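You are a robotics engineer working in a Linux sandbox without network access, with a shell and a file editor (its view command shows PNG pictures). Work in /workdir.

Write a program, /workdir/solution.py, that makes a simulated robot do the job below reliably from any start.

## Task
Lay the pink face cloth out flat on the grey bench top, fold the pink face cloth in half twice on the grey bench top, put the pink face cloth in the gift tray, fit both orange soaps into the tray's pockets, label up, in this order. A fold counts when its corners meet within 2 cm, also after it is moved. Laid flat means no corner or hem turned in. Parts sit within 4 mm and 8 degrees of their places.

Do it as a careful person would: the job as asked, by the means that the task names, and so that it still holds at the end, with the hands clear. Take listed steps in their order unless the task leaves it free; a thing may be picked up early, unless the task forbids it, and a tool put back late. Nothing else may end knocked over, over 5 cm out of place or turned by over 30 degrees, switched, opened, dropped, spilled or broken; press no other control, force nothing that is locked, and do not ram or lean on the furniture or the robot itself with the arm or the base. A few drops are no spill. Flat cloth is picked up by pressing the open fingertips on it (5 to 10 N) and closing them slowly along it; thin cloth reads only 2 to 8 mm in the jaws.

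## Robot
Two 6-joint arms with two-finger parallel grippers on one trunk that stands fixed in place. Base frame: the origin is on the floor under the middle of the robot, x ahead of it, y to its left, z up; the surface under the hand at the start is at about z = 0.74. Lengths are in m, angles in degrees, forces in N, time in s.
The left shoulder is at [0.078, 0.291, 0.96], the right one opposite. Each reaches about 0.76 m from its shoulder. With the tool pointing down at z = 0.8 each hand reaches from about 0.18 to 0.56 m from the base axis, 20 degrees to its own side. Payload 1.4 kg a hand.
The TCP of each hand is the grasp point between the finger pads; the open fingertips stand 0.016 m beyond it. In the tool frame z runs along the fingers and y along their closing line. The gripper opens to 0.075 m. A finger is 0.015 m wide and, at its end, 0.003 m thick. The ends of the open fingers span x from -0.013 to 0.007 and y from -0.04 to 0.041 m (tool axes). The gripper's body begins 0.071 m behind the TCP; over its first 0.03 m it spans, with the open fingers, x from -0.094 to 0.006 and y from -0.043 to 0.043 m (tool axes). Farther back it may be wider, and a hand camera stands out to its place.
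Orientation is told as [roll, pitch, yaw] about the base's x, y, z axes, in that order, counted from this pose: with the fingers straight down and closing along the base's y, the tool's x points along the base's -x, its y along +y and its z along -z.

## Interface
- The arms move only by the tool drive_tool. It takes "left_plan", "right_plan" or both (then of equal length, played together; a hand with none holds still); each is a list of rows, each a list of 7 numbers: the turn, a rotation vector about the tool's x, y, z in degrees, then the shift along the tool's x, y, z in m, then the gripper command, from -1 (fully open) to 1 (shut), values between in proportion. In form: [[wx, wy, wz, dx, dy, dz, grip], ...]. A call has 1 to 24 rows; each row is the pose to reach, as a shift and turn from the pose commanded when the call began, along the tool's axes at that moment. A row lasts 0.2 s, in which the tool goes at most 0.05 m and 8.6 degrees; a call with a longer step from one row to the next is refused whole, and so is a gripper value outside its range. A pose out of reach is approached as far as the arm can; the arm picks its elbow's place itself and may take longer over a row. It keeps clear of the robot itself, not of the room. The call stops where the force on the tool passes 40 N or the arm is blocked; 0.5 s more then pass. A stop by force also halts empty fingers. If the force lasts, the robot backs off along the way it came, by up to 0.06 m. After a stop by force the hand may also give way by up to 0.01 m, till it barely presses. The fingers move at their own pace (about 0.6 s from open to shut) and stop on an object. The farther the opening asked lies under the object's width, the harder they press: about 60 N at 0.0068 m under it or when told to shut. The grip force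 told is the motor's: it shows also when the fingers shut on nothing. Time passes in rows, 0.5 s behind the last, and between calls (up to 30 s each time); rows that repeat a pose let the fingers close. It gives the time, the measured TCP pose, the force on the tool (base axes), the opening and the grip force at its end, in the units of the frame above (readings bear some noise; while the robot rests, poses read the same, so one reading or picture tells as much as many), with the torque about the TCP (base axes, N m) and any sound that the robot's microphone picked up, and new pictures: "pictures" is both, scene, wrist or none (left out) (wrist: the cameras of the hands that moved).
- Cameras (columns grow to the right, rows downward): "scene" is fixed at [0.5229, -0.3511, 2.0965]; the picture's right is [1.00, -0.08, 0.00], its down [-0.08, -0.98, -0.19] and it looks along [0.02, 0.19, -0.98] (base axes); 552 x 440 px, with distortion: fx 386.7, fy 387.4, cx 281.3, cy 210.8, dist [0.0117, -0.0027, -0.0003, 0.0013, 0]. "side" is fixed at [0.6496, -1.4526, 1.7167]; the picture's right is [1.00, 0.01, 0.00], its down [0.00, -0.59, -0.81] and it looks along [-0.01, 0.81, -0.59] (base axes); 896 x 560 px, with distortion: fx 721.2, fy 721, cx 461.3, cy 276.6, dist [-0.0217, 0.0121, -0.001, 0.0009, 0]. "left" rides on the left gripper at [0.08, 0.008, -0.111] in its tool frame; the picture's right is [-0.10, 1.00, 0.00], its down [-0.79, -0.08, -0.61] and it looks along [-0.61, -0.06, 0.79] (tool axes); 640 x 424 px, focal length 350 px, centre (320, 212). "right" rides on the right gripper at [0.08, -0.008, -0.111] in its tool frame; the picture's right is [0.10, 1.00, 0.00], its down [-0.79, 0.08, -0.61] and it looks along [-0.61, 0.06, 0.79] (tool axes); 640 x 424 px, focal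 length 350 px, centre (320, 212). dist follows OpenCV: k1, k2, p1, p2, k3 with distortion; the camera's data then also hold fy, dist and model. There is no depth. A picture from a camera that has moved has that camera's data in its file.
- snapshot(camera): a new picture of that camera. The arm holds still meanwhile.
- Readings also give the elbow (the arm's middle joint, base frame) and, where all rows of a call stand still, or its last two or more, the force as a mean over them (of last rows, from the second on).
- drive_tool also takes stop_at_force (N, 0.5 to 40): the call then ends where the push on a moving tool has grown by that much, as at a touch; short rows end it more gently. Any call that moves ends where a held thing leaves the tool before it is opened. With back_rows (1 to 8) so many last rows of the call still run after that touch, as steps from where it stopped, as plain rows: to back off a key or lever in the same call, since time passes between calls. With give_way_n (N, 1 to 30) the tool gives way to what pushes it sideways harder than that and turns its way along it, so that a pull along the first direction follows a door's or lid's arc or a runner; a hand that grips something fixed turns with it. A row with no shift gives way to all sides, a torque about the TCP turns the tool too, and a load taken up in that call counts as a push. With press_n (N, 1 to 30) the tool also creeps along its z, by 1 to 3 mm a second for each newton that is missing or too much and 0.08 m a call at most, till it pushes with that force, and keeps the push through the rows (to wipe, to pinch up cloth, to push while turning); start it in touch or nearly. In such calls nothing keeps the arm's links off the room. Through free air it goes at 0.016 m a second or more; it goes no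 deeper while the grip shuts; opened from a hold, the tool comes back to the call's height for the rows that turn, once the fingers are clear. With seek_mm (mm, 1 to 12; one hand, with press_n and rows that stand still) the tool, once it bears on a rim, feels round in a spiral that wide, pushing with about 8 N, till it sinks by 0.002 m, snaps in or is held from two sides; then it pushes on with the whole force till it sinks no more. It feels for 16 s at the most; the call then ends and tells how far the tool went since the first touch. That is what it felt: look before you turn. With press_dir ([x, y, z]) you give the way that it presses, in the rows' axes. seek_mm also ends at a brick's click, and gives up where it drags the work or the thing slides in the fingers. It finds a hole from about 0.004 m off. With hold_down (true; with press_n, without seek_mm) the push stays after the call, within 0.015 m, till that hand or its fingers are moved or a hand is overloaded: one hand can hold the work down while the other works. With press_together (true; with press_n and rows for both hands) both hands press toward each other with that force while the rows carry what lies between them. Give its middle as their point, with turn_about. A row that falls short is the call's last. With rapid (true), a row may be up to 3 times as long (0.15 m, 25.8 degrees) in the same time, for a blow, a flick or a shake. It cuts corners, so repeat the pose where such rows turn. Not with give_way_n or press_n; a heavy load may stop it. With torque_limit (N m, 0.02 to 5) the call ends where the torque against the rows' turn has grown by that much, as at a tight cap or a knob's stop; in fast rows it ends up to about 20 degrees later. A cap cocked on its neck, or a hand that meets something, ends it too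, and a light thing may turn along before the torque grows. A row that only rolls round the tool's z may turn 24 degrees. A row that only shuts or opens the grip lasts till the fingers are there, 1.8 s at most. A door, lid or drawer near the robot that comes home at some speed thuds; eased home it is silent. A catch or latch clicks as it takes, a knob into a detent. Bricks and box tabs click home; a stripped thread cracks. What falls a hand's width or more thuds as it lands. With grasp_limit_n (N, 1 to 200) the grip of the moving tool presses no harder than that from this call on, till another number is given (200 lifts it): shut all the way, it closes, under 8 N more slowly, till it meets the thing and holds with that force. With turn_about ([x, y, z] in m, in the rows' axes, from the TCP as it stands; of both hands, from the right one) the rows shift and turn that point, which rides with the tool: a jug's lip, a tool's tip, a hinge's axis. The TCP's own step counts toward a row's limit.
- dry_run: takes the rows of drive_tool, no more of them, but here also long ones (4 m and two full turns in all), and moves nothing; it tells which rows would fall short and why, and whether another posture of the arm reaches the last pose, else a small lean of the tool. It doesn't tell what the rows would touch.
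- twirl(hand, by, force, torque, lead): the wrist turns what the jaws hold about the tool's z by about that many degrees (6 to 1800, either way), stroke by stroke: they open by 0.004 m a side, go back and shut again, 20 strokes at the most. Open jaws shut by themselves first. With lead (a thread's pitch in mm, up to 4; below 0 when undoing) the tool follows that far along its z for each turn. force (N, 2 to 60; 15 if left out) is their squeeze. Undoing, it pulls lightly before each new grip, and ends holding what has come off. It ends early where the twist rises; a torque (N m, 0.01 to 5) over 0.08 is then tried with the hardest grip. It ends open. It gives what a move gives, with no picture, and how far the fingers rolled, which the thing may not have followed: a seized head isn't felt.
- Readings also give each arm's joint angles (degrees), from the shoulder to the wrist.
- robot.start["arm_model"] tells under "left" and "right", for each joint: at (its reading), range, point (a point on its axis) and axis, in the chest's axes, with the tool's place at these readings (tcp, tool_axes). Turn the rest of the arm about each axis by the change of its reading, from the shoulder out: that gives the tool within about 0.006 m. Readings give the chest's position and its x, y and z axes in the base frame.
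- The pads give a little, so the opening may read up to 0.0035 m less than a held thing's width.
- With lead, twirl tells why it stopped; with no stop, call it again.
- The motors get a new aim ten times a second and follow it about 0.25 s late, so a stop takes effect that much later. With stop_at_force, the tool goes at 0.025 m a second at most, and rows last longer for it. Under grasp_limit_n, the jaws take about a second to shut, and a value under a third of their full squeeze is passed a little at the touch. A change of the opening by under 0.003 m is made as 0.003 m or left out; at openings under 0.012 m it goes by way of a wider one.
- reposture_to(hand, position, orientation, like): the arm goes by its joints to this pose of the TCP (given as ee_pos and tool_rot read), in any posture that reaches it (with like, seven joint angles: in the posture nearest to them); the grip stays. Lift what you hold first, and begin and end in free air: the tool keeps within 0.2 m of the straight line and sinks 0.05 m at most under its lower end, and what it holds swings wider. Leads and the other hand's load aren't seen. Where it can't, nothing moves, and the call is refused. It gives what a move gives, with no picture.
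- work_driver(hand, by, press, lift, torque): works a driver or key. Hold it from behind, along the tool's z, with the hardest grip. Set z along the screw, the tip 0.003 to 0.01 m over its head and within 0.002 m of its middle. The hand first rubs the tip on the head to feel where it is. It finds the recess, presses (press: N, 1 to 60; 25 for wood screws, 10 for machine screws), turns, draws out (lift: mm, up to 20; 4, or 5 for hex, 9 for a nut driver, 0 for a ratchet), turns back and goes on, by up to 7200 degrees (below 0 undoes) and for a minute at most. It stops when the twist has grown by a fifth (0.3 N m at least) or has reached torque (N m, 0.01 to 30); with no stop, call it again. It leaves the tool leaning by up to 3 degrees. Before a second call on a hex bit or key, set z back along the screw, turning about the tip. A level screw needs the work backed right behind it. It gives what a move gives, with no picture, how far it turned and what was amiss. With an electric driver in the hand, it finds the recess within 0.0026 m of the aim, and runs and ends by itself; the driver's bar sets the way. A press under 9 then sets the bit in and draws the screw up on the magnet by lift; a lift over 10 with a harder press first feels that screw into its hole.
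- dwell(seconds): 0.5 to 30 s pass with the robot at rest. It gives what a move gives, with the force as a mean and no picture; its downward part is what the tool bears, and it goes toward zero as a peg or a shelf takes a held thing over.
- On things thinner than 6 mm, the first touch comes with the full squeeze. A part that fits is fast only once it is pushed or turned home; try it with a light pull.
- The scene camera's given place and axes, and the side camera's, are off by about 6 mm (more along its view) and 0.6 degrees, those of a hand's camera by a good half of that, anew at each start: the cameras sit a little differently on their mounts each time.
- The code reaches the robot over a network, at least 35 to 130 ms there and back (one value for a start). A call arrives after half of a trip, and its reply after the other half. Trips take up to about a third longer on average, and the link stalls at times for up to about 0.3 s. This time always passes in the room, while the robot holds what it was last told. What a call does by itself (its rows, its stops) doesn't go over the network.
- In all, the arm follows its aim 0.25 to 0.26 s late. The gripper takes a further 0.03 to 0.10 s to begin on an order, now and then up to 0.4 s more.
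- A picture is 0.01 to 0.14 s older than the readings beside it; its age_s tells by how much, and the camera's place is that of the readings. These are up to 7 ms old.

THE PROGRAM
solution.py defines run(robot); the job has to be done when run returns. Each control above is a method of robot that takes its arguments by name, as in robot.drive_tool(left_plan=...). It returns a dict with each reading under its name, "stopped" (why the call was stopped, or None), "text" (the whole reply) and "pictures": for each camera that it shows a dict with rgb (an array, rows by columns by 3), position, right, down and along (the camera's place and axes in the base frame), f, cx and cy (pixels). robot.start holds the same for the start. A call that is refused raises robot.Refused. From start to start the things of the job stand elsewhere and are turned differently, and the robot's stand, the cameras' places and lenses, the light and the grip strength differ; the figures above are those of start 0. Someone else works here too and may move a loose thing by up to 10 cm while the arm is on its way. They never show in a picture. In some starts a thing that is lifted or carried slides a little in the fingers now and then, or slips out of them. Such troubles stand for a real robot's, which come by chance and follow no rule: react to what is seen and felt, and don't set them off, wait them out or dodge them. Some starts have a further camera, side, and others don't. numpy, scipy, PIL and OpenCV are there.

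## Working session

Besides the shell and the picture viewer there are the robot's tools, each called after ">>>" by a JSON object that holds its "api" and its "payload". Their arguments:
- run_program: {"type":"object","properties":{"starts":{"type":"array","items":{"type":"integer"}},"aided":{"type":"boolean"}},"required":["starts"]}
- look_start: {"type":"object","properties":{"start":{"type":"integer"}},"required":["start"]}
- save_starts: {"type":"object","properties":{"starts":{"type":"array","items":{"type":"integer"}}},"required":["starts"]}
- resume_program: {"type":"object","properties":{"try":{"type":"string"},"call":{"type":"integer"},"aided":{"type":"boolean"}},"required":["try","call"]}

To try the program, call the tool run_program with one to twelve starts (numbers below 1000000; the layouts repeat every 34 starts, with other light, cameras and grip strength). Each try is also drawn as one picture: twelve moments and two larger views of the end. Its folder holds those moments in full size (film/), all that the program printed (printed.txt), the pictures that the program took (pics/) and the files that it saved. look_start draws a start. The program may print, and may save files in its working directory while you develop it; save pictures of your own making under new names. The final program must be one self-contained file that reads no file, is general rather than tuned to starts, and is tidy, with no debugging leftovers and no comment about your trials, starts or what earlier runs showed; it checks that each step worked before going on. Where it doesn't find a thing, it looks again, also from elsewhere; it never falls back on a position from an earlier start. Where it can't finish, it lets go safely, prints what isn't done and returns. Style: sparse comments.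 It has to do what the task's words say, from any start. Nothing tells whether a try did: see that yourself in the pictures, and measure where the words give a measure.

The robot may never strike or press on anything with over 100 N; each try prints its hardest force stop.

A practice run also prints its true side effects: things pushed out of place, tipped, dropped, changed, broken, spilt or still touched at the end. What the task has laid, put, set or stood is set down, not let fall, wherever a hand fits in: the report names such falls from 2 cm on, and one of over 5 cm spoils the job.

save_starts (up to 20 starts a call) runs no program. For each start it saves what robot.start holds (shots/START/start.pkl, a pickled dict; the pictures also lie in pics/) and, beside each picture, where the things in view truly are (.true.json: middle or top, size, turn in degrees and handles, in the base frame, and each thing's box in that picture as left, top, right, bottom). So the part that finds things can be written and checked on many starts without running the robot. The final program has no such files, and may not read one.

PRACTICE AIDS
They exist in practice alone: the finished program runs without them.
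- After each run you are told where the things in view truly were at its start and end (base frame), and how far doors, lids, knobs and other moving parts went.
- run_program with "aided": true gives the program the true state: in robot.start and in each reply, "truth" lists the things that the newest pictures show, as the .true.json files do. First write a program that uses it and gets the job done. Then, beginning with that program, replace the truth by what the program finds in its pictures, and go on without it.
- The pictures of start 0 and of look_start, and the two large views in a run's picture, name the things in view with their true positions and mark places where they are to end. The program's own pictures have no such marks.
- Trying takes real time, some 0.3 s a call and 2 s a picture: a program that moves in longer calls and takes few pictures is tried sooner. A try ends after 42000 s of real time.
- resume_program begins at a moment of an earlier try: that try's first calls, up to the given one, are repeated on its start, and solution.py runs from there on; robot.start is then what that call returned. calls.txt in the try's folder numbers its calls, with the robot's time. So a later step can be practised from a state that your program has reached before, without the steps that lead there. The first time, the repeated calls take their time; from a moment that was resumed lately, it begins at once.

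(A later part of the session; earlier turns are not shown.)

```bash
cd /workdir; cat src/f_soap.py; cat fake.py
```

```text
# ---------------------------------------------------------------- the soaps

def seat_of(tray, pocket, flip=0, lift=0.0):
    """The pose of a soap in a pocket, or `lift` above that."""
    return carried(tray, (POCKETS[pocket] + UP * (SOAP[2] - POCKET_DEPTH + lift), rz(math.radians(90 + flip))))


def hand_for(soap, held):
    """The hand's pose that puts a soap, `held` so in its frame, at a pose."""
    R = soap[1] @ held[1].T
    return soap[0] - R @ held[0], R


def misfit(soap, tray, pocket):
    """How a soap lies off its seat: the shift in the tray's axes, the yaw and the tilt."""
    p, R = within(seat_of(tray, pocket), soap)
    return p, wrap(bearing(R[:, 0]), 180), math.degrees(math.acos(min(R[2, 2], 1)))


class Soaps:
    def __init__(self, rig):
        self.rig = rig
        self.seated = set()

    def is_placed(self, soap, tray):
        return any(norm(misfit(soap, tray, k)[0][:2]) < 0.04 for k in self.seated)

    def survey(self):
        tray = self.rig.search(find_tray, 'the tray')
        soaps = self.rig.search(lambda view: [s for s in find_soaps(view) if not self.is_placed(s, tray)], 'a soap')
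        log('SURVEY', NOW[0], tray[0], round(bearing(tray[1][:, 0])), [s[0] for s in soaps], DBG); DBG.clear()  #DEV
        return tray, soaps

    def plan(self, soap, tray):
        """Hand, hold, pocket and flip with which the hand reaches both the soap and its seat."""
        def strain(hand, p, R):
            out = np.r_[unit(p[:2] - base_of(hand)[:2]), 0]
            if not reaches(hand, p, R):
                return math.inf
            return 5 * sum(not reaches(hand, p + k * out + z * UP, R)
                           for k, z in ((-0.01, -0.01), (-0.025, 0), (0.015, 0.02), (0.03, 0.04)))

        plans = []
        for hand, yaw, pitch in itertools.product(HANDS, (90, -90, 0, 180), range(-36, 41, 4)):
            R = tool(yaw, pitch)
            held = within((-TIP * R[:, 2] + 0.009 * abs(R[2, 0]) * UP, R), (np.zeros(3), np.eye(3)))
            cost = 0.6 * abs(pitch) + 6 * (yaw % 180 == 0) + strain(hand, *hand_for(soap, held))
            for pocket, flip in itertools.product({0, 1} - self.seated, (0, 180)) if cost < math.inf else ():
                plans.append((cost + strain(hand, *hand_for(seat_of(tray, pocket, flip), held)),
                              hand, held, pocket, flip))
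        plans = [p for p in plans if p[0] < math.inf]
        return min(plans, key=lambda p: p[0])[1:] if plans else None

    def reach(self, hand, soap, held, lift=0.0):
        p, R = hand_for(soap, held)
        end = tips(p, R)
        return leaning(hand, end[:2], end[2] - BENCH + lift, R)

    def bring(self, hand, pose, step=0.012, within=0.001):
        """Go to a pose with care and take a picture there."""
        done = self.rig.move({hand: [(*pose, None)]}, step=step, hold=1)
        self.rig.settle([hand], within, 3)
        self.rig.stay([hand], pictures='wrist')
        dev_show(self.rig, hand, 'bring')  #DEV
        return done

    def look_for(self, hand, soap, tray):
        """The soap nearest to where one is expected, as the hand's camera sees it, or None."""
        view, xy = self.rig.hand_view(hand), soap[0][:2]
        rough = sorted(find_soaps(view, xy - 0.17, xy + 0.17, soap[0][2]), key=lambda s: norm(s[0] - soap[0]))
        for guess in rough + [soap]:
            found = sight_soap(view, guess)
            log('  soap', guess[0], DBG, None if found is None else dev_pose(found)); DBG.clear()  #DEV
            if found is not None and not self.is_placed(found, tray):
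                flip = 180 * (found[1][:, 0] @ soap[1][:, 0] < 0)
                return found[0], found[1] @ rz(math.radians(flip))
        return None

    def take(self, hand, soap, held, tray):
        """Grip a soap and lift it; returns how it then lies in the hand and where it lay, or None."""
        rig = self.rig
        size = 2 * abs(held[1][1]) @ SOAP
        rig.travel({hand: self.reach(hand, soap, held, 0.11)}, size + 0.018,
                   then={hand: [(*self.reach(hand, soap, held, 0.075), None)]}, hold=1, pictures='wrist')
        for look in range(4):
            seen = self.look_for(hand, soap, tray)
            if seen is None:
                return None
            soap, moved = seen, norm(seen[0] - soap[0])
            if look and moved < 0.008:
                break
            self.bring(hand, self.reach(hand, soap, held, 0.06 if moved > 0.06 else 0.026), 0.02, 0.002)
        self.bring(hand, self.reach(hand, soap, held), 0.008, 0.002)
        log('  at soap', dev_pose(within(rig.pose(hand), sight_soap(rig.hand_view(hand), soap) or soap)), 'want', dev_pose(held), DBG); DBG.clear()  #DEV
        rig.grip([hand], 0.0, hold=3, grasp_limit_n=20)
        dev_show(rig, hand, 'grip')  #DEV
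        if abs(rig.width(hand) - size) > 0.006:
            return None
        rig.move({hand: [(*self.reach(hand, soap, held, 0.056), None)]}, step=0.014, hold=1, pictures='wrist')
        held = self.in_hand(hand, rig.hand_view(hand), held)
        return held and (held, soap)

    def in_hand(self, hand, view, held):
        """How the soap now lies in the hand; None if it is gone."""
        if self.rig.width(hand) < 0.03:
            return None
        pose = self.rig.pose(hand)
        seen = sight_soap(view, carried(pose, held), 0.005)
        log('  held', None if seen is None else dev_pose(within(pose, seen)), DBG); DBG.clear()  #DEV
        return held if seen is None else within(pose, seen)

    def take_stock(self, hand, held, tray):
        """How the soap lies in the hand and where the tray is, by the last picture; None if either is lost."""
        view = self.rig.hand_view(hand)
        held = self.in_hand(hand, view, held)
        if held is None:
            return None
        view.hide(points_of(carried(self.rig.pose(hand), held), CUBE * (SOAP + 0.001)))
        tray = sight_tray(view, tray)
        log('  tray', None if tray is None else dev_pose(tray), DBG); DBG.clear()  #DEV
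        return tray and (held, tray)

    def set_in(self, hand, held, tray, pocket, flip):
        """Steer the held soap over the pocket by sight and circle it in; returns the tray's pose, or None."""
        rig = self.rig

        def at(xy, height):
            p, R = seat_of(tray, pocket, flip, POCKET_DEPTH + height)
            return self.reach(hand, (p + np.r_[xy, 0], R), held)

        if not rig.travel({hand: at((0, 0), 0.037)}, hold=1, pictures='wrist'):
            return None
        looks, pushes, pushed = 0, 0, False
        while pushes < 6 and looks < 8:
            stock = self.take_stock(hand, held, tray)
            if stock is None:
                return None
            held, tray = stock
            soap = carried(rig.pose(hand), held)
            off, yaw, tilt = misfit(soap, tray, pocket)
            log(f'  MISFIT {off * 1000} {yaw:.1f} {tilt:.1f} | {dev_misfit()}')  #DEV
            bias = 0.002 * bool(pushes) * heading(120 * pushes)
            looks += 1
            if pushed and off[2] < POCKET_DEPTH - 0.0028 and abs(off[:2]).max() < 0.0035:
                rig.grip([hand], rig.width(hand) + 0.009, hold=2)
                rig.move({hand: [(*self.reach(hand, soap, held, 0.035), None)]}, step=0.01, hold=1, pictures='wrist')
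                return tray
            if pushed:
                rig.move({hand: [(*at(bias, 0.012), None)]}, step=0.01)
                looks, pushes, pushed = 0, pushes + 1, False
            elif (off[2] < POCKET_DEPTH + 0.01 and abs(yaw) < 2 + 0.5 * looks
                  and norm(soap[0][:2] - seat_of(tray, pocket)[0][:2] - bias) < 0.001 + 0.0004 * looks):
                radii = np.array([0, 2, 3, 4, 4, 5, 5, 6, 6, 7, 7, 7, 6, 5, 4, 2, 0]) / 1000
                rig.move({hand: [(*at(bias + r * heading(51 * k), -0.003 - 0.0005 * k), None)
                                 for k, r in enumerate(radii)]}, step=0.007, hold=1, pictures='wrist')
                dev_show(rig, hand, 'lower')  #DEV
                looks, pushed = 0, True
                continue
            self.bring(hand, at(bias, 0.02 if norm(off[:2]) > 0.015 else 0.006))
        return None

    def put_back(self, hand, held, soap):
        rig = self.rig
        rig.rise([hand], 0.09)
        rig.travel({hand: self.reach(hand, soap, held, 0.05)})
        rig.move({hand: [(*self.reach(hand, soap, held, -0.002), None)]}, step=0.01, hold=1)
        rig.grip([hand], rig.width(hand) + 0.015, hold=2)

    def is_seated(self, hand, tray, pocket):
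        view = self.rig.hand_view(hand)
        soap, tray = sight_soap(view, seat_of(tray, pocket), 0.004), sight_tray(view, tray)
        if soap is None or tray is None:
            log('  SEATED?', DBG); DBG.clear()  #DEV
            return False
        off, yaw, tilt = misfit(soap, tray, pocket)
        log(f'  SEATED {off * 1000} {yaw:.1f} {tilt:.1f} | {dev_misfit()}', DBG); DBG.clear()  #DEV
        return abs(off[:2]).max() < 0.004 and off[2] < 0.0025 and abs(yaw) < 6 and tilt < 10

    def move_one(self, soap, tray, hand, held, pocket, flip):
        log('PLAN', hand, dev_pose(held), pocket, flip)  #DEV
        taken = self.take(hand, soap, held, tray)
        if taken:
            tray = self.set_in(hand, taken[0], tray, pocket, flip)
            if tray and self.is_seated(hand, tray, pocket):
                self.seated.add(pocket)
            elif self.rig.width(hand) > 0.03 and self.rig.squeeze(hand) > 3:
                self.put_back(hand, *taken)

    def fill(self):
        for _ in range(VAR.get('soap_attempts', 8)):
            tray, soaps = self.survey()
            for soap in soaps:
                plan = self.plan(soap, tray)
                if plan:
                    self.move_one(soap, tray, *plan)
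                    break
            if len(self.seated) == 2:
                return
        raise Failed(f'{2 - len(self.seated)} of the soaps not seated')
# dry check: kinematic robot with a painted flat cloth
import pickle,json,sys,numpy as np,cv2
G={}; exec(open('solution.py').read(),G); globals().update({k:v for k,v in G.items() if not k.startswith('__')})
import os
SEQ=eval(os.environ.get('SEQ','[0,1,2,3,4]'))
class Fake:
    class Refused(Exception): pass
    def __init__(s,n):
        s.start=pickle.load(open(f'shots/{n}/start.pkl','rb')); s.start['truth']=json.load(open(f'shots/{n}/pics/000_scene.true.json'))['things']; s.st=dict(s.start); s.looks=0
        s.polys=[None,[(.54,.28),(.30,.27),(.29,.02),(.46,.04),(.53,.15)],[(.575,.283),(.31,.283),(.31,.018),(.575,.018)],[(.47,.283),(.335,.283),(.335,.018),(.47,.018)],[(.47,.15),(.335,.15),(.335,.018),(.47,.018)]]
        v=View(s.start['pictures']['scene']); v.balance(); o=find_cloth(v); s.polys[0]=o.points; t=find_tray(v); G['find_tray']=lambda view:t
    def paint(s,cam):
        cam=dict(cam); im=np.full(cam['rgb'].shape,150,np.uint8); P=np.array(s.polys[SEQ[min(max(s.looks-1,0),len(SEQ)-1)]]); P=np.vstack([np.linspace(a,b,30) for a,b in zip(P,np.roll(P,-1,0))])
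        cv2.fillPoly(im,[np.clip(View(cam).pixels(np.c_[P,np.full(len(P),0.743)]),-5000,5000).astype(np.int32)],(220,160,162)); cam['rgb']=im; return cam
    def drive_tool(s,**k):
        s.st=dict(s.st); s.st['text']=''; s.st['pictures']={}
        for h in('left','right'):
            if h+'_plan' in k:
                rows=np.array(k[h+'_plan']); assert len(rows)<=24
                assert np.linalg.norm(np.diff(np.vstack([np.zeros(3),rows[:,3:6]]),axis=0),axis=1).max()<=(0.15 if k.get("rapid") else 0.05)
                R=Rot.from_euler('xyz',s.st[h+'_tool_rot'],degrees=True).as_matrix()@DOWN; r=rows[-1]
                p=np.array(s.st[h+'_ee_pos'])+R@r[3:6]; R=R@Rot.from_rotvec(r[:3],degrees=True).as_matrix()
                s.st[h+'_ee_pos']=list(p); s.st[h+'_tool_rot']=list(Rot.from_matrix(R@DOWN).as_euler('xyz',degrees=True))
                s.st[h+'_width']=max(0.003,(1-r[6])/2*SPAN); s.st[h+'_finger_force']=50*(r[6]>0.9)
                if k.get('pictures'):
                    g=SIGN[h]; A=np.array([[-0.10*g,1,0],[-.79,-.08*g,-.61],[-.61,-.06*g,.79]])@R.T
                    s.st['pictures'][h]=s.paint(dict(s.start['pictures'][h],position=p+R@[0.08,0.008*g,-0.111],right=A[0],down=A[1],along=A[2]))
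        s.st['time_s']+=0.2*len(rows)+0.6
        return s.st
    def reposture_to(s,hand,position,orientation):
        s.st=dict(s.st); s.st[hand+'_ee_pos']=position; s.st[hand+'_tool_rot']=orientation; return s.st
    def dry_run(s,**k):
        assert all(len(v)<=24 for v in k.values()); return dict(text='every row is in reach')
    def snapshot(s,camera):
        s.looks+=camera=='scene'; return dict(truth=s.start['truth'],text='',pictures={camera:s.paint(s.start['pictures'][camera])})
for n in map(int,sys.argv[1:]):
    f=Fake(n); G['run'](f); print(n,f.st['time_s'])
```

```bash
cd /workdir; cat src/x21.py src/x20.py t12.py; cat tr.sh sm.sh; ls runs | tail -30
```

```text
def corners_now():
    return np.array(TRUTH['pink face cloth']['own_corners'])[VAR['order']]
def trial_lay(self, shape, marks, ends, turns, way, height, layers, low=False):
    rig=self.rig; u,v=VAR['uv']; idx={'left':3,'right':2} if layers==1 else {'left':2}
    for h in ends: self.sight(h, shape, marks[h], 0.022, 0.06, EDGE[layers] + 0.001)
    oc0=corners_now(); r=lambda a: np.round(np.asarray(a)*1000).astype(int).tolist()
    for name,T in VAR['trials'][layers]:
        log('TRIAL',name); start=corners_now(); out=[]
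        for x,z in T:
            d=corners_now()-oc0
            self.carry({h:[(xy+d[idx[h],:2]-x/1000*way,z/1000)] for h,xy in ends.items()},turns,0.02,hold=1,pictures='wrist')
            oc=corners_now(); top={'left':0,'right':1}
            log('  AT',x,z,*[f"{h[0]}: slide {r((oc[idx[h],:2]-start[idx[h],:2])@way)} gap {r((oc[top[h],:2]-oc[idx[h],:2])@way)} tip {r((tips(*rig.pose(h))[:2]-oc[idx[h],:2])@way)}" for h in ends])
        if name!=VAR['trials'][layers][-1][0]:
            d=corners_now()-oc0
            self.carry({h:[(xy+d[idx[h],:2]-x/1000*way,z/1000) for x,z in ((25,50),(90,90),(150,70),(175,45),(140,85),(105,95))] for h,xy in ends.items()},turns,0.03,hold=1,pictures='wrist')
    d=corners_now()-oc0
    pins = {h: Spot(xy+d[idx[h],:2] - 0.003 * way, None, tool(yaw_of(turns[h]), math.degrees(math.asin(-turns[h][2, 0]))), -way) for h, xy in ends.items()}
    low=0.008 if layers==1 else 0.013
    self.carry({h: [s.stop(0.006, low)[:2] + (None, s.R)] for h, s in pins.items()}, None, 0.008, hold=1, pictures='wrist')
    self.unroll(pins, low, 0.04 + 0.006 * layers, lambda w: -0.3 * w)
def main(robot):
    dev_reply(robot.start); defaults()
    rig=Rig(robot); dev_resync(rig); job=Cloth(rig); Cloth.lay_on=trial_lay
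    VAR['trials']={2:[('T1',[(70,90),(50,80),(35,68),(25,55),(12,35),(0,18)]),('T2',[(70,95),(40,90),(20,75),(10,55),(5,35),(0,18)]),('T3',[(65,70),(40,62),(25,60),(10,58),(8,40),(0,18)])],
                   1:[('T1',[(70,90),(50,75),(35,58),(24,42),(12,26),(0,12)]),('T2',[(70,95),(40,85),(20,65),(10,45),(5,26),(0,12)]),('T3',[(65,60),(40,52),(25,50),(10,48),(8,30),(0,12)])]}
    o=job.look(); q,u,v=job.frame_of(o)
    if o.area>0.8*CLOTH**2:
        job.first_fold(o); job.look(); dev_state('fold1',u,v)
    else:
        VAR['pairs']=P=true_pairs(u,v); VAR['order']=[P['left'][0],P['right'][0],P['right'][1],P['left'][1]]; dev_state('fold1',u,v)
        job.second_fold(o); job.look(); dev_state('fold2',u,v)

def jpinch(job, shape, spots, width, profile, push, layers=1):
    rig=job.rig; self=job
    if not job.hover(shape, spots, width, layers): return False
    def close(hands, widths, lift=0.0, rock=0.0, **options):
        paths = self.paths({h: [s.stop(w, lift + 0.001, rock) for w in widths] for h, s in spots.items()})
        return rig.move({h: paths[h] for h in hands}, **options)
    def touch(rock, finger, **options):
        close(spots, [width], 0.0 if finger else 0.003 * layers - 0.001, rock, step=0.008)
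        close(spots, [width], 0.0, rock, push=VAR['feel'], hold=2, **options)
        return {h: s.pads(rig.pose(h), width)[finger][2] for h, s in spots.items()}
    bench, clear = touch(0.007, 1), 0.004 + 0.005 * layers
    close(spots, [width], clear, -0.005, step=0.012)
    cloth = touch(-0.005, 0, pictures='wrist'); g={}
    for h,s in spots.items():
        g[h]=VAR['d']+self.gauge(h, shape, s, layers)@s.inward
        s.trim = np.clip(cloth[h] - bench[h] - s.step - VAR['bias'][layers], -0.005, 0.005) / width
    log('G',{h:round(x*1000) for h,x in g.items()})
    for k in range(len(profile(0.025))):
        ways={h:[s.stop(w,0.001,0.0 if not a else -max(w,0.016)*math.sin(math.radians(a))-s.step) for w,a in profile(g[h])[k]] for h,s in spots.items()}
        rig.move(self.paths(ways),push=push,hold=1,pictures='wrist'); dev_show(rig,list(spots),f'ph{k}')
    return True
def main(robot):
    dev_reply(robot.start); defaults()
    rig=Rig(robot); dev_resync(rig); job=Cloth(rig)
    def J(delta,ang):
        def f(g):
            c=g+0.002-delta
            return [[(w,0) for w in np.linspace(g+0.012,c,4)],[(c,a) for a in np.linspace(0,ang,6)[1:]],[(c-0.004,ang),(c-0.008,ang)],[(0.013,ang*0.6),(0.013,ang*0.3),(0.013,0),(0.0012,0),(0.0012,0),(0.0012,0)]]
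        return f
    def K(delta,ang):
        def f(g):
            c=g+0.002-delta
            return [[(w,0) for w in np.linspace(g+0.012,c,4)],[(c,ang/4),(c-0.0035,ang/2),(c-0.0035,ang*0.75),(c-0.007,ang)],[(0.013,ang*0.6)],[(0.013,ang*0.3),(0.013,0),(0.0012,0),(0.0012,0),(0.0012,0)]]
        return f
    for site,d,prof in ((0,0.028,J(0.003,32)),(0.08,0.028,K(0.002,28)),(0.19,0.028,J(0.005,36))):
        o=job.look(); q,u,v=job.frame_of(o); VAR['d']=d; spots={}
        for hand,corner in zip(HANDS,q):
            s=SIGN[hand]
            if site==0: at,yaw,inw,mark=corner-s*0.022*v+d*u,bearing(-s*v),u,corner
            else: at,yaw,inw=corner+site*u-s*d*v,bearing(u),-s*v; mark=corner+site*u
            R=job.steady(hand,(at,yaw,0),least=14 if site==0 else 0)[0]
            spots[hand]=Spot(at,mark,R,inw,0.003)
        log('SITE',site)
        if jpinch(job,q,spots,d+0.012,prof,6.0):
            job.carry({h:[s.stop(0.003,0.02)[:2]+(None,s.stop(0.003,0)[3])] for h,s in spots.items()},hold=1,pictures='wrist')
            job.carry({h:[s.stop(0.003,0.004)[:2]+(None,s.stop(0.003,0)[3])] for h,s in spots.items()})
            job.carry({h:[s.stop(w,0.003,-0.3*w) for w in (0.014,0.03,0.045)]+[s.stop(0.045,0.03,-0.01)] for h,s in spots.items()},hold=1,pictures='wrist')
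        job.let_go(HANDS)
    job.look()
exec(open('src/a_base.py').read())
def steady(hand,*poses,least=-12):
    for pitch in sorted(range(least,45,2),key=abs):
        turns=[tool(yaw,pitch,roll) for _,yaw,roll in poses]
        if all(reaches(hand,over(xy+k*unit(xy-base_of(hand)[:2]),z,R),R) for (xy,*_),R in zip(poses,turns) for k,z in ((-0.006,-0.02),(0.012,0),(0.012,0.04))): return pitch
for b in (0,10,20,30,45):
    print('inward',b)
    for y in (0.06,0.09,0.12,0.16,0.2):
        row=[]
        for x in (0.34,0.36,0.38,0.40,0.42,0.44,0.46):
            w=heading(b); at=np.array([x,y])-0.027*w+0.012*left_of(w)
            row.append(steady('right',(at,b+90,0),(at-0.03*w,b+90,-8),(at,b+90,-40)))
        print('  ',y,row)
grep -v "${V:-carry}" runs/$1*/log.txt | grep -v "^LOOK" | cut -c1-200 | tr -d ',' | sed 's/R tip \[[0-9]* -5[0-9 ]*\]//; s/L tip \[[0-9]* 5[0-9][0-9] [0-9 ]*\]//; s/ sh \[[-0-9 ]*\]//g'; ls runs/$1*/pics | grep "left.png\|right.png" | tr '\n' ' ' | sed 's/.png//g; s/_left/l/g; s/_right/r/g'
r=$1; shift
for n in "$@"; do echo == $n $(grep -h "^LOOK\|^PULL\|^LAY" runs/${r}_start$n/log.txt | sed 's/LOOK t=\([0-9]*\).*area=\([0-9.]*\).*/\2/; s/PULL.*/P/; s/LAY \(.\).*/L\1/' | tr '\n' ' '); grep -h "^VAR\|^ST \|  |\|None\|Failed\|off centre\|^NOTE${X}" runs/${r}_start$n/log.txt | grep -v "^ST views" | sed 's/np.float64//g' | tr -d "'" | cut -c1-${W:-170}; done
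026_start22
026_start26
026_start3
026_start33
026_start4
026_start5
026_start8
026_start9
027_start10
028_start10
028_start12
028_start19
028_start2
028_start22
028_start26
028_start3
028_start33
028_start4
028_start5
028_start8
028_start9
029_start4
030_start4
031_start4
032_start4
033_start10
034_start10
035_start10
036_start10
037_start10
```

```bash
cd /workdir; for n in 2 3 12 19 22 5 9 10 8 4 33; do echo == $n; grep -h "gauge \|LEVEL\|^FOLD\|^STOW\|^ST fold" runs/028_start$n/log.txt | tr '\n' ' ' | sed 's/  */ /g; s/layers=//g; s/trim=[-0-9.]*//g; s/top [0-9]* t=[0-9]*//g' | cut -c1-900; echo; done
```

```text
== 2
FOLD1 gauge l in=1.3 side=-6.8 level=2.7 gauge r in=3.6 side=8.4 level=4.7 LEVEL l 1 bench=4.6 step=-0.2  LEVEL r 1 bench=6.2 step=0.1  ST fold1 B-A[-1, -8] C-D[2, -11] z [3, 16, 17, 5] A [456, -5] D [443, 263]  FOLD2 gauge l in=-5.8 side=9.7 level=4.2 gauge l in=-3.7 side=-0.8 level=4.3 LEVEL l 2 bench=0.8 step=4.5  ST fold2 B[-1, -7] C[-17, 2] D[36, 103] max=117 z [3, 14, 19, 3] A [450, -5]  STOW gauge r in=-1.6 side=-4.5 level=7.4 LEVEL r 4 bench=2.5 step=5.4  

== 3
FOLD1 gauge l in=0.0 side=-2.1 level=2.3 gauge r in=8.9 side=4.8 level=7.2 gauge l in=5.4 side=1.0 level=1.8 gauge r in=8.2 side=6.9 level=7.4 gauge l in=9.6 side=6.0 level=2.3 gauge r in=4.9 side=4.4 level=6.9 LEVEL l 1 bench=3.6 step=0.5  LEVEL r 1 bench=9.5 step=-0.1  ST fold1 B-A[-6, -2] C-D[-9, -8] z [5, 15, 18, 3] A [480, -26] D [478, 238]  FOLD2 gauge l in=-0.6 side=12.2 level=4.8 gauge l in=-2.9 side=2.3 level=4.9 LEVEL l 2 bench=2.2 step=4.0  ST fold2 B-A[-6, -2] C-D[-52, -178] z [4, 14, 30, 3] A [486, -27] D [520, 159]  FOLD2 gauge l in=-4.7 side=13.2 level=5.0 gauge l in=-3.4 side=7.0 level=5.5 LEVEL l 2 bench=1.6 step=5.5  ST fold2 B[-4, -4] C[-16, 2] D[31, 8] max=47 z [3,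 11, 20, 7] A [482, -26]  STOW 

== 12
FOLD1 gauge l in=1.2 side=2.0 level=-0.2 gauge r in=7.4 side=4.2 level=5.2 gauge l in=1.8 side=4.7 level=-0.6 gauge r in=6.6 side=5.8 level=5.3 gauge l in=6.0 side=2.0 level=0.1 gauge r in=2.9 side=2.2 level=5.0 LEVEL l 1 bench=-0.3 step=2.2  LEVEL r 1 bench=7.4 step=0.3  ST fold1 B-A[-28, -7] C-D[-6, -13] z [3, 11, 11, 3] A [520, -76] D [511, 191]  FOLD2 gauge l in=2.2 side=1.8 level=0.8 LEVEL l 2 bench=-0.9 step=3.9  ST fold2 B[-27, -6] C[-3, 2] D[7, 10] max=38 z [3, 11, 9, 16] A [525, -76]  STOW gauge r in=0.4 side=5.2 level=14.4 LEVEL r 4 bench=4.5 step=11.9  

== 19
FOLD1 gauge l in=-5.3 side=1.2 level=1.3 gauge r in=0.7 side=1.0 level=3.7 LEVEL l 1 bench=1.3 step=1.7  LEVEL r 1 bench=3.7 step=1.6  ST fold1 B-A[-9, -7] C-D[4, -14] z [3, 9, 9, 3] A [485, -19] D [473, 246]  FOLD2 gauge l in=-1.4 side=9.1 level=4.2 LEVEL l 2 bench=1.9 step=3.8  ST fold2 B[-7, -6] C[-10, 4] D[-4, 23] max=30 z [3, 10, 19, 25] A [483, -23]  STOW gauge r in=-3.2 side=-1.4 level=11.9 LEVEL r 4 bench=3.6 step=8.6  

== 22
FOLD1 gauge l in=-5.8 side=-3.2 level=2.1 gauge r in=-1.7 side=-2.4 level=2.4 LEVEL l 1 bench=4.2 step=-0.4  LEVEL r 1 bench=2.8 step=1.3  ST fold1 B-A[-12, -6] C-D[-3, -12] z [3, 13, 21, 3] A [473, 26] D [470, 295]  FOLD2 gauge l in=-1.6 side=3.2 level=4.5 LEVEL l 2 bench=1.0 step=4.5  ST fold2 B[-12, -5] C[-18, -4] D[-20, 7] max=21 z [3, 11, 17, 26] A [471, 2]  STOW gauge r in=2.3 side=-11.8 level=10.9 gauge r in=-0.2 side=-3.6 level=10.5 LEVEL r 4 bench=2.4 step=8.1  

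== 5
FOLD1 gauge l in=-0.6 side=8.2 level=-1.3 gauge r in=0.4 side=-0.2 level=4.2 LEVEL l 1 bench=0.7 step=-0.2  LEVEL r 1 bench=4.6 step=1.3  ST fold1 B-A[6, -1] C-D[1, -2] z [3, 16, 16, 3] A [475, -54] D [473, 213]  FOLD2 gauge l in=2.2 side=-1.0 level=1.4 LEVEL l 2 bench=-1.5 step=4.1  ST fold2 B[6, -2] C[13, 23] D[10, 41] max=43 z [3, 13, 18, 25] A [479, -91]  STOW gauge r in=-1.7 side=-5.4 level=8.0 LEVEL r 4 bench=2.2 step=6.3  

== 9
FOLD1 gauge l in=-2.5 side=-2.0 level=3.0 gauge r in=-0.7 side=3.3 level=0.0 LEVEL l 1 bench=4.9 step=-0.3  LEVEL r 1 bench=2.4 step=2.3  ST fold1 B-A[6, -11] C-D[17, -10] z [3, 11, 12, 3] A [436, 183] D [422, 446]  FOLD2 gauge l in=0.5 side=3.1 level=2.6 LEVEL l 2 bench=-1.1 step=3.7  ST fold2 B[5, -11] C[-10, -14] D[-25, 2] max=32 z [3, 11, 16, 26] A [426, 163]  STOW gauge r in=-7.2 side=-9.6 level=7.7 gauge r in=10.6 side=-9.0 level=8.1 gauge r in=0.3 side=-6.2 level=8.3 LEVEL r 4 bench=1.9 step=7.8  

== 10
FOLD1 gauge l in=2.7 side=-1.4 level=1.5 gauge r in=-0.3 side=0.8 level=2.7 LEVEL l 1 bench=2.1 step=1.1  LEVEL r 1 bench=3.3 step=1.2  ST fold1 B-A[3, -5] C-D[4, -8] z [3, 16, 8, 3] A [479, -2] D [475, 265]  FOLD2 gauge l in=-0.4 side=3.7 level=2.7 LEVEL l 2 bench=0.3 step=3.9  ST fold2 B[3, -5] C[11, 3] D[-2, 14] max=20 z [3, 9, 22, 24] A [476, -41]  STOW gauge r in=-2.2 side=-12.7 level=13.0 gauge r in=-2.8 side=-3.5 level=12.9 LEVEL r 4 bench=2.6 step=10.4  

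== 8
FOLD1 gauge l in=-3.1 side=0.9 level=0.3 gauge r in=1.4 side=4.8 level=5.7 LEVEL l 1 bench=-0.2 step=2.2  LEVEL r 1 bench=7.9 step=0.4  ST fold1 B-A[-6, -8] C-D[-4, -9] z [3, 16, 13, 4] A [524, -54] D [522, 207]  FOLD2 gauge l in=2.8 side=4.2 level=0.7 LEVEL l 2 bench=-0.4 step=4.0  ST fold2 B[-5, -8] C[-5, -7] D[-5, 7] max=15 z [3, 9, 19, 26] A [539, -53]  STOW gauge r in=-1.8 side=-9.6 level=10.3 LEVEL r 4 bench=5.7 step=7.0  

== 4
FOLD1 gauge l in=-1.6 side=0.4 level=2.3 gauge r in=-3.2 side=1.3 level=1.2 LEVEL l 1 bench=4.6 step=-0.6  LEVEL r 1 bench=1.7 step=2.1  ST fold1 B-A[-12, -3] C-D[-11, -9] z [3, 12, 13, 3] A [497, -49] D [491, 219]  FOLD2 gauge l in=2.1 side=0.3 level=3.0 LEVEL l 2 bench=0.8 step=3.5  ST fold2 B[-11, -2] C[-12, 0] D[-2, 11] max=16 z [3, 12, 23, 24] A [501, -49]  STOW gauge r in=-2.9 side=-10.2 level=9.8 gauge r in=-4.1 side=-8.9 level=9.9 LEVEL r 4 bench=2.1 step=9.0  

== 33
FOLD1 gauge l in=-2.0 side=0.6 level=0.2 gauge r in=0.1 side=3.1 level=3.8 LEVEL l 1 bench=-0.7 step=2.6  LEVEL r 1 bench=5.7 step=0.5  ST fold1 B-A[-3, -1] C-D[-20, -4] z [3, 14, 19, 5] A [492, -26] D [500, 240]  FOLD2 gauge l in=-0.5 side=0.5 level=1.6 LEVEL l 2 bench=-0.6 step=3.8  ST fold2 B[-2, -2] C[8, 5] D[24, 24] max=36 z [3, 10, 14, 18] A [522, -32]  STOW gauge r in=-2.7 side=-0.8 level=11.6 LEVEL r 4 bench=4.8 step=9.0  
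```

```bash
cd /workdir; V=xxxx sh tr.sh 037_start10 | tail -60; V=xxxx sh tr.sh 032_start4 | tail -70
```

```text
ST fold2 B[8 0] C[7 8] D[-6 -5] max=18 z [3 8 14 27] A [8 478] top 43 t=179
  sight left [ 2. -5.] [0. 0.] 0.95
  sight left [-2.  0.] [ 2. -5.] 0.93
  carry   t=190 l p=[0.43  0.061 0.772] e=[-1.3  1.7  3.6] rot=[ -0.   0. -67.] F=[ 2. -1.  4.] w=0.0545 ff=0.0
  carry   t=191 l p=[0.43  0.061 0.768] e=[-1.8  1.3  2.7] rot=[ -0.   0. -67.] F=[-1. -1.  9.] w=0.0545 ff=0.3
ST pressed B[0 -7] C[8 -6] D[-4 9] max=19 z [3 8 15 27] A [478 -8] top 43 t=191
  carry   t=195 l p=[0.385 0.071 0.768] e=[ 5.3 -0.2  3.4] rot=[-1. -2. 24.] F=[ 6. -4.  4.] w=0.0545 ff=0.0
  carry   t=196 l p=[0.381 0.073 0.793] e=[ 1.   1.4 -2.7] rot=[ 1. -0. 25.] F=[-1. -1. -3.] w=0.0545 ff=0.2
ST swivel B[7 1] C[5 9] D[-10 -1] max=18 z [3 8 15 26] A [446 156] top 41 t=201
frame -4.320840772655261 [0.392 0.065]
STOW
  pitch 40 trail -50.64847134512186
  tray [ 1.216  1.533 -4.575]
  sight right [-5. 24.] [ 0. -3.] 0.92
  sight right [0. 0.] [-5. 20.] 0.95
  touch   t=215 r p=[0.317 0.088 0.768] e=[-5.1 -4.5  5.6] rot=[-19. -38.  98.] F=[-1. -6. 19.] w=0.0658 ff=0.1
  touch   t=218 r p=[0.327 0.097 0.764] e=[3.6 4.6 7.5] rot=[ -9. -41.  90.] F=[-2. -1. 10.] w=0.066 ff=0.3
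  sight right [  7. -18.] [-5. 20.] 0.84
  gauge r in=-4.9 side=22.2 level=11.5
NOTE again
  touch   t=223 r p=[0.327 0.076 0.764] e=[1.3 1.7 7.3] rot=[ -9. -41.  91.] F=[-2. -1. 11.] w=0.066 ff=0.3
  sight right [4. 8.] [-2.  3.] 0.95
  gauge r in=-2.2 side=-6.2 level=11.3
  LEVEL r layers=4 bench=7.4 step=8.5 trim=-0.5
  pinch   t=227 r p=[0.351 0.086 0.759] e=[-1.8 12.1  8.6] rot=[-49. -32. 116.] F=[-5. -3. 13.] w=0.0088 ff=51.3
ST held B[8 1] C[6 9] D[-14 3] max=22 z [3 8 15 25] A [457 170] top 40 t=228
  carry   t=231 r p=[0.392 0.073 0.923] e=[-1.1  2.1 -0.9] rot=[-48. -31. 114.] F=[-2. -0. -4.] w=0.0085 ff=50.8
ST up B[14 17] C[28 20] D[40 25] max=47 z [42 54 66 100] A [378 145] top 188 t=231
  carry   t=235 r p=[ 0.631 -0.272  0.922] e=[-2.5 -0.1 -2.4] rot=[-47. -30.  69.] F=[-10.  -1.  -0.] w=0.0085 ff=50.9
ST over B[15 16] C[25 18] D[39 25] max=46 z [42 52 63 97] A [607 339] top 187 t=235
  carry   t=237 r p=[ 0.628 -0.272  0.884] e=[-5.  -0.3 -5.8] rot=[-46. -29.  68.] F=[1. 1. 4.] w=0.0085 ff=50.5
ST down B[13 14] C[22 16] D[33 23] max=40 z [3 13 24 58] A [614 338] top 148 t=237
  carry   t=238 r p=[ 0.601 -0.236  0.869] e=[-2.9  1.3 -8.7] rot=[-46. -29.  69.] F=[10.  2. -2.] w=0.0085 ff=50.0
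ST down B[11 4] C[15 2] D[2 6] max=16 z [4 12 24 49] A [620 355] top 132 t=238
  carry   t=239 r p=[ 0.577 -0.21   0.851] e=[-3.8  1.1 -8.8] rot=[-46. -29.  69.] F=[ 8.  2. -4.] w=0.0085 ff=51.0
ST down B[7 3] C[6 1] D[-17 6] max=24 z [16 28 45 55] A [624 356] top 114 t=239
  carry   t=241 r p=[ 0.557 -0.187  0.829] e=[-4.1  1.6 -5.3] rot=[-46. -29.  69.] F=[ 0. -1.  3.] w=0.0085 ff=50.6
ST down B[3 2] C[1 -1] D[-22 4] max=24 z [8 14 23 28] A [589 359] top 95 t=241
  carry   t=242 r p=[ 0.54  -0.169  0.8  ] e=[-4.2  1.1 -4.2] rot=[-46. -29.  69.] F=[1. 0. 3.] w=0.0085 ff=50.6
ST down B[2 1] C[-2 -1] D[-26 4] max=28 z [8 15 24 29] A [589 359] top 66 t=242
  carry   t=243 r p=[ 0.532 -0.157  0.773] e=[ 0.6 -2.5  1.8] rot=[-48. -29.  69.] F=[ 1. -1.  4.] w=0.0085 ff=50.5
ST down B[-1 1] C[-6 0] D[-29 4] max=30 z [8 15 24 28] A [589 359] top 44 t=243
  low     t=243 r p=[ 0.532 -0.157  0.773] e=[ 0.6 -2.5  1.8] rot=[-48. -29.  69.] F=[ 1. -1.  4.] w=0.0085 ff=50.5
  carry   t=246 r p=[ 0.528 -0.145  0.771] e=[ 8.6 -5.4  4. ] rot=[-17. -40.  50.] F=[ 0. -0. -3.] w=0.0498 ff=0.4
TR pinned L tip [-264 500 170] C [585 358 24] D [560 364 28] | R tip [459 313 19] B [588 359 15] A [588 358 8] top 45
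  carry   t=247 r p=[ 0.523 -0.142  0.814] e=[ 3.9 -1.9  0.5] rot=[-15. -40.  49.] F=[-1. -1. -5.] w=0.0495 ff=0.0
ST stow B[0 1] C[-4 0] D[-27 5] max=28 z [8 15 24 28] A [588 358] top 42 t=252
off centre [ 0.023 -0.011] area 0.2725949335512338
178l 182l 187l 189l 198r 200r 204r 210r 214r 217r 219r 221r 223r 225r 227r 230r 232r 234r 236r 238r TRIAL T1
  carry   t=88 l p=[0.352 0.245 0.846] e=[-0.2 -6.4  0.6] rot=[  0. -15. -86.] F=[-8. -2.  0.] w=0.0032 ff=6.6
  carry   t=88 r p=[0.353 0.004 0.846] e=[0.6 5.9 0.2] rot=[ -1. -15.  94.] F=[-7. -5. -0.] w=0.0043 ff=16.2
  AT 70 90 l: slide 0 gap -101 tip -100 r: slide 0 gap -105 tip -107
  carry   t=90 l p=[0.372 0.246 0.831] e=[-0.5 -6.7  0.3] rot=[  0. -15. -86.] F=[-7. -2.  1.] w=0.0032 ff=6.2
  carry   t=90 r p=[0.374 0.005 0.832] e=[1.6 6.  1.2] rot=[ -1. -15.  94.] F=[-8. -5.  1.] w=0.0043 ff=16.7
  AT 50 75 l: slide 0 gap -82 tip -81 r: slide 0 gap -84 tip -86
  carry   t=91 l p=[0.386 0.246 0.813] e=[-1.1 -7.2 -0.4] rot=[  0. -15. -86.] F=[-7. -2.  0.] w=0.0032 ff=6.4
  carry   t=91 r p=[0.388 0.006 0.814] e=[ 0.4  6.  -0. ] rot=[ -1. -15.  94.] F=[-8. -4.  0.] w=0.0043 ff=16.6
  AT 35 58 l: slide 0 gap -67 tip -66 r: slide 0 gap -70 tip -72
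  carry   t=92 l p=[0.398 0.248 0.798] e=[-0.9 -6.6  0.3] rot=[ -0. -15. -86.] F=[-7. -3.  1.] w=0.0032 ff=6.3
  carry   t=92 r p=[0.399 0.006 0.798] e=[0.6 5.8 0.5] rot=[ -1. -15.  94.] F=[-9. -5.  1.] w=0.0043 ff=16.0
  AT 24 42 l: slide 0 gap -56 tip -55 r: slide 0 gap -59 tip -61
  carry   t=93 l p=[0.41  0.249 0.782] e=[-0.7 -5.7  0.5] rot=[  0. -15. -87.] F=[-6. -2.  2.] w=0.0032 ff=6.4
  carry   t=93 r p=[0.411 0.008 0.782] e=[0.9 6.3 0.6] rot=[ -1. -15.  94.] F=[-9. -5.  1.] w=0.0043 ff=16.3
  AT 12 26 l: slide 0 gap -44 tip -43 r: slide 0 gap -47 tip -49
  carry   t=94 l p=[0.42  0.25  0.769] e=[-2.3 -5.9  1.5] rot=[ -0. -15. -86.] F=[-7. -2.  2.] w=0.0032 ff=6.4
  carry   t=94 r p=[0.424 0.01  0.77 ] e=[1.6 7.4 2.1] rot=[ -1. -16.  94.] F=[-8. -4.  1.] w=0.0043 ff=16.4
  AT 0 12 l: slide 7 gap -40 tip -39 r: slide 2 gap -36 tip -38
  carry   t=98 l p=[0.324 0.241 0.85 ] e=[-0.3 -4.7 -0.5] rot=[ -0. -15. -86.] F=[-6. -2. -1.] w=0.0032 ff=6.2
  carry   t=98 r p=[ 0.321 -0.     0.851] e=[1.5 5.3 0.6] rot=[ -1. -15.  94.] F=[-6. -5. -1.] w=0.0043 ff=16.1
TRIAL T2
  carry   t=99 l p=[0.354 0.243 0.849] e=[-1.2 -6.3 -1.2] rot=[ -0. -15. -87.] F=[-7. -1.  0.] w=0.0032 ff=5.9
  carry   t=99 r p=[0.359 0.001 0.851] e=[1.9 5.3 0.1] rot=[ -1. -15.  94.] F=[-7. -5. -1.] w=0.0043 ff=15.8
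  AT 70 95 l: slide 0 gap -102 tip -101 r: slide 0 gap -103 tip -106
  carry   t=100 l p=[0.383 0.245 0.84 ] e=[-2.2 -6.5 -0.7] rot=[ -0. -15. -87.] F=[-8. -2.  0.] w=0.0032 ff=6.2
  carry   t=100 r p=[0.388 0.003 0.842] e=[0.3 5.4 1. ] rot=[ -1. -15.  94.] F=[-9. -6. -0.] w=0.0043 ff=16.0
  AT 40 85 l: slide 0 gap -73 tip -72 r: slide 0 gap -75 tip -77
  carry   t=102 l p=[0.404 0.246 0.82 ] e=[-1.7 -6.9 -0.2] rot=[  0. -15. -87.] F=[-7. -2.  1.] w=0.0032 ff=5.8
  carry   t=102 r p=[0.409 0.005 0.821] e=[1.5 6.1 0.8] rot=[ -1. -15.  94.] F=[-9. -6. -0.] w=0.0043 ff=16.7
  AT 20 65 l: slide 0 gap -53 tip -52 r: slide 0 gap -55 tip -56
  carry   t=103 l p=[0.415 0.246 0.801] e=[-0.7 -6.6  0.5] rot=[  0. -15. -87.] F=[-8. -2.  2.] w=0.0032 ff=6.2
  carry   t=103 r p=[0.418 0.005 0.801] e=[0.5 5.8 0.6] rot=[ -0. -15.  94.] F=[-9. -6.  1.] w=0.0043 ff=16.0
  AT 10 45 l: slide 0 gap -42 tip -41 r: slide 0 gap -45 tip -47
  carry   t=104 l p=[0.419 0.247 0.782] e=[-1.1 -6.8  0.7] rot=[  0. -15. -87.] F=[-8. -2.  0.] w=0.0032 ff=6.7
  carry   t=104 r p=[0.422 0.006 0.783] e=[-0.1  6.2  1.2] rot=[ -0. -15.  94.] F=[-8. -5.  2.] w=0.0043 ff=16.3
  AT 5 26 l: slide 0 gap -37 tip -36 r: slide 0 gap -41 tip -43
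  carry   t=105 l p=[0.425 0.247 0.769] e=[-0.7 -6.5  1.9] rot=[  0. -15. -87.] F=[-7. -2.  2.] w=0.0032 ff=6.5
  carry   t=105 r p=[0.429 0.007 0.771] e=[1.9 6.8 3.6] rot=[ -1. -15.  94.] F=[-9. -5.  1.] w=0.0043 ff=16.4
  AT 0 12 l: slide 1 gap -33 tip -32 r: slide -1 gap -33 tip -35
  carry   t=109 l p=[0.32  0.243 0.85 ] e=[-1.5 -3.3 -0.4] rot=[ -0. -15. -86.] F=[-6. -1.  0.] w=0.0032 ff=6.5
  carry   t=109 r p=[0.322 0.002 0.85 ] e=[ 0.5  4.1 -0.7] rot=[ -1. -15.  94.] F=[-7. -4. -0.] w=0.0043 ff=16.8
TRIAL T3
  carry   t=110 l p=[0.361 0.244 0.815] e=[ 0.3 -5.  -0.8] rot=[  0. -16. -87.] F=[-6. -2.  2.] w=0.0032 ff=6.2
  carry   t=110 r p=[0.361 0.002 0.816] e=[1.6 7.  0.8] rot=[ -1. -15.  94.] F=[-7. -4.  0.] w=0.0043 ff=16.0
  AT 65 60 l: slide 0 gap -96 tip -95 r: slide 0 gap -99 tip -101
  carry   t=112 l p=[0.384 0.244 0.807] e=[-1.7 -5.8 -0.1] rot=[  0. -16. -87.] F=[-7. -2.  1.] w=0.0032 ff=6.5
  carry   t=112 r p=[0.385 0.002 0.809] e=[1.  5.8 1.7] rot=[ -1. -15.  94.] F=[-9. -5. -0.] w=0.0043 ff=16.6
  AT 40 52 l: slide 0 gap -72 tip -72 r: slide 0 gap -74 tip -76
  carry   t=113 l p=[0.4   0.245 0.805] e=[-0.2 -5.9 -0. ] rot=[  0. -16. -87.] F=[-8. -2.  1.] w=0.0032 ff=6.0
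  carry   t=113 r p=[0.401 0.003 0.807] e=[1.9 5.2 1.1] rot=[ -1. -15.  94.] F=[-8. -5.  1.] w=0.0043 ff=16.2
  AT 25 50 l: slide 0 gap -56 tip -55 r: slide 0 gap -59 tip -61
  carry   t=114 l p=[0.414 0.246 0.803] e=[-1.1 -5.6 -0.1] rot=[  0. -16. -87.] F=[-7. -1.  1.] w=0.0032 ff=6.3
  carry   t=114 r p=[0.415 0.004 0.804] e=[0.9 6.  0.9] rot=[ -1. -15.  94.] F=[-9. -6.  0.] w=0.0043 ff=16.6
  AT 10 48 l: slide 0 gap -42 tip -41 r: slide 0 gap -45 tip -47
  carry   t=115 l p=[0.417 0.247 0.786] e=[-0.6 -5.7  0.3] rot=[ -0. -16. -87.] F=[ 1. -3.  2.] w=0.0032 ff=6.3
  carry   t=115 r p=[0.417 0.005 0.787] e=[0.5 6.7 1.6] rot=[ -1. -15.  94.] F=[1. 2. 3.] w=0.0043 ff=16.5
  AT 8 30 l: slide 0 gap -39 tip -39 r: slide 0 gap -43 tip -45
  carry   t=116 l p=[0.424 0.247 0.769] e=[-1.4 -6.2  1.5] rot=[ -0. -16. -86.] F=[-7. -2.  2.] w=0.0032 ff=6.2
  carry   t=116 r p=[0.425 0.006 0.769] e=[0.8 6.6 1.6] rot=[ -1. -15.  94.] F=[-9. -6.  2.] w=0.0043 ff=15.9
  AT 0 12 l: slide 5 gap -37 tip -36 r: slide -1 gap -34 tip -36
  carry   t=117 l p=[0.429 0.246 0.767] e=[-1.2 -5.1  3.1] rot=[ -0. -16. -86.] F=[-8.  0.  4.] w=0.0032 ff=5.9
  carry   t=117 r p=[0.424 0.01  0.766] e=[1.2 5.7 2.8] rot=[ -1. -15.  94.] F=[-8. -8.  3.] w=0.0043 ff=16.8
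  carry   t=119 l p=[0.444 0.251 0.772] e=[-0.4 -0.7  2. ] rot=[ 18. -14. -91.] F=[-7.  0.  2.] w=0.0462 ff=0.1
  carry   t=119 r p=[0.435 0.007 0.77 ] e=[-2.6  1.8  0.4] rot=[-18. -14.  98.] F=[-7. -6.  2.] w=0.0462 ff=0.1
TR pinned L tip [464 219 17] C [479 224 33] D [489 235 5] | R tip [439 -16 15] B [449 -27 15] A [457 -20 3] top 33
  carry   t=121 l p=[0.446 0.251 0.814] e=[ 0.8 -0.4 -2.3] rot=[ 18. -14. -91.] F=[-1. -0. -4.] w=0.0462 ff=0.0
  carry   t=121 r p=[0.437 0.007 0.814] e=[ 0.1  2.3 -2.3] rot=[-18. -14.  98.] F=[-1.  1. -4.] w=0.0462 ff=0.1
ST fold1 B-A[-6 -6] C-D[3 -8] z [3 15 14 3] A [455 -23] D [487 236] top 24 t=127
061l 061r 067l 067r 073l 073r 076l 076r 079l 079r 081l 081r 083l 083r 086l 086r 088l 088r 090l 090r 092l 092r 094l 094r 097l 097r 099l 099r 101l 101r 103l 103r 106l 106r 108l 108r 110l 110r 113l 113r 115l 115r 117l 117r 119l 119r 121l 121r 124l 124r 126l 126r 128l 128r 130l 130r 
```

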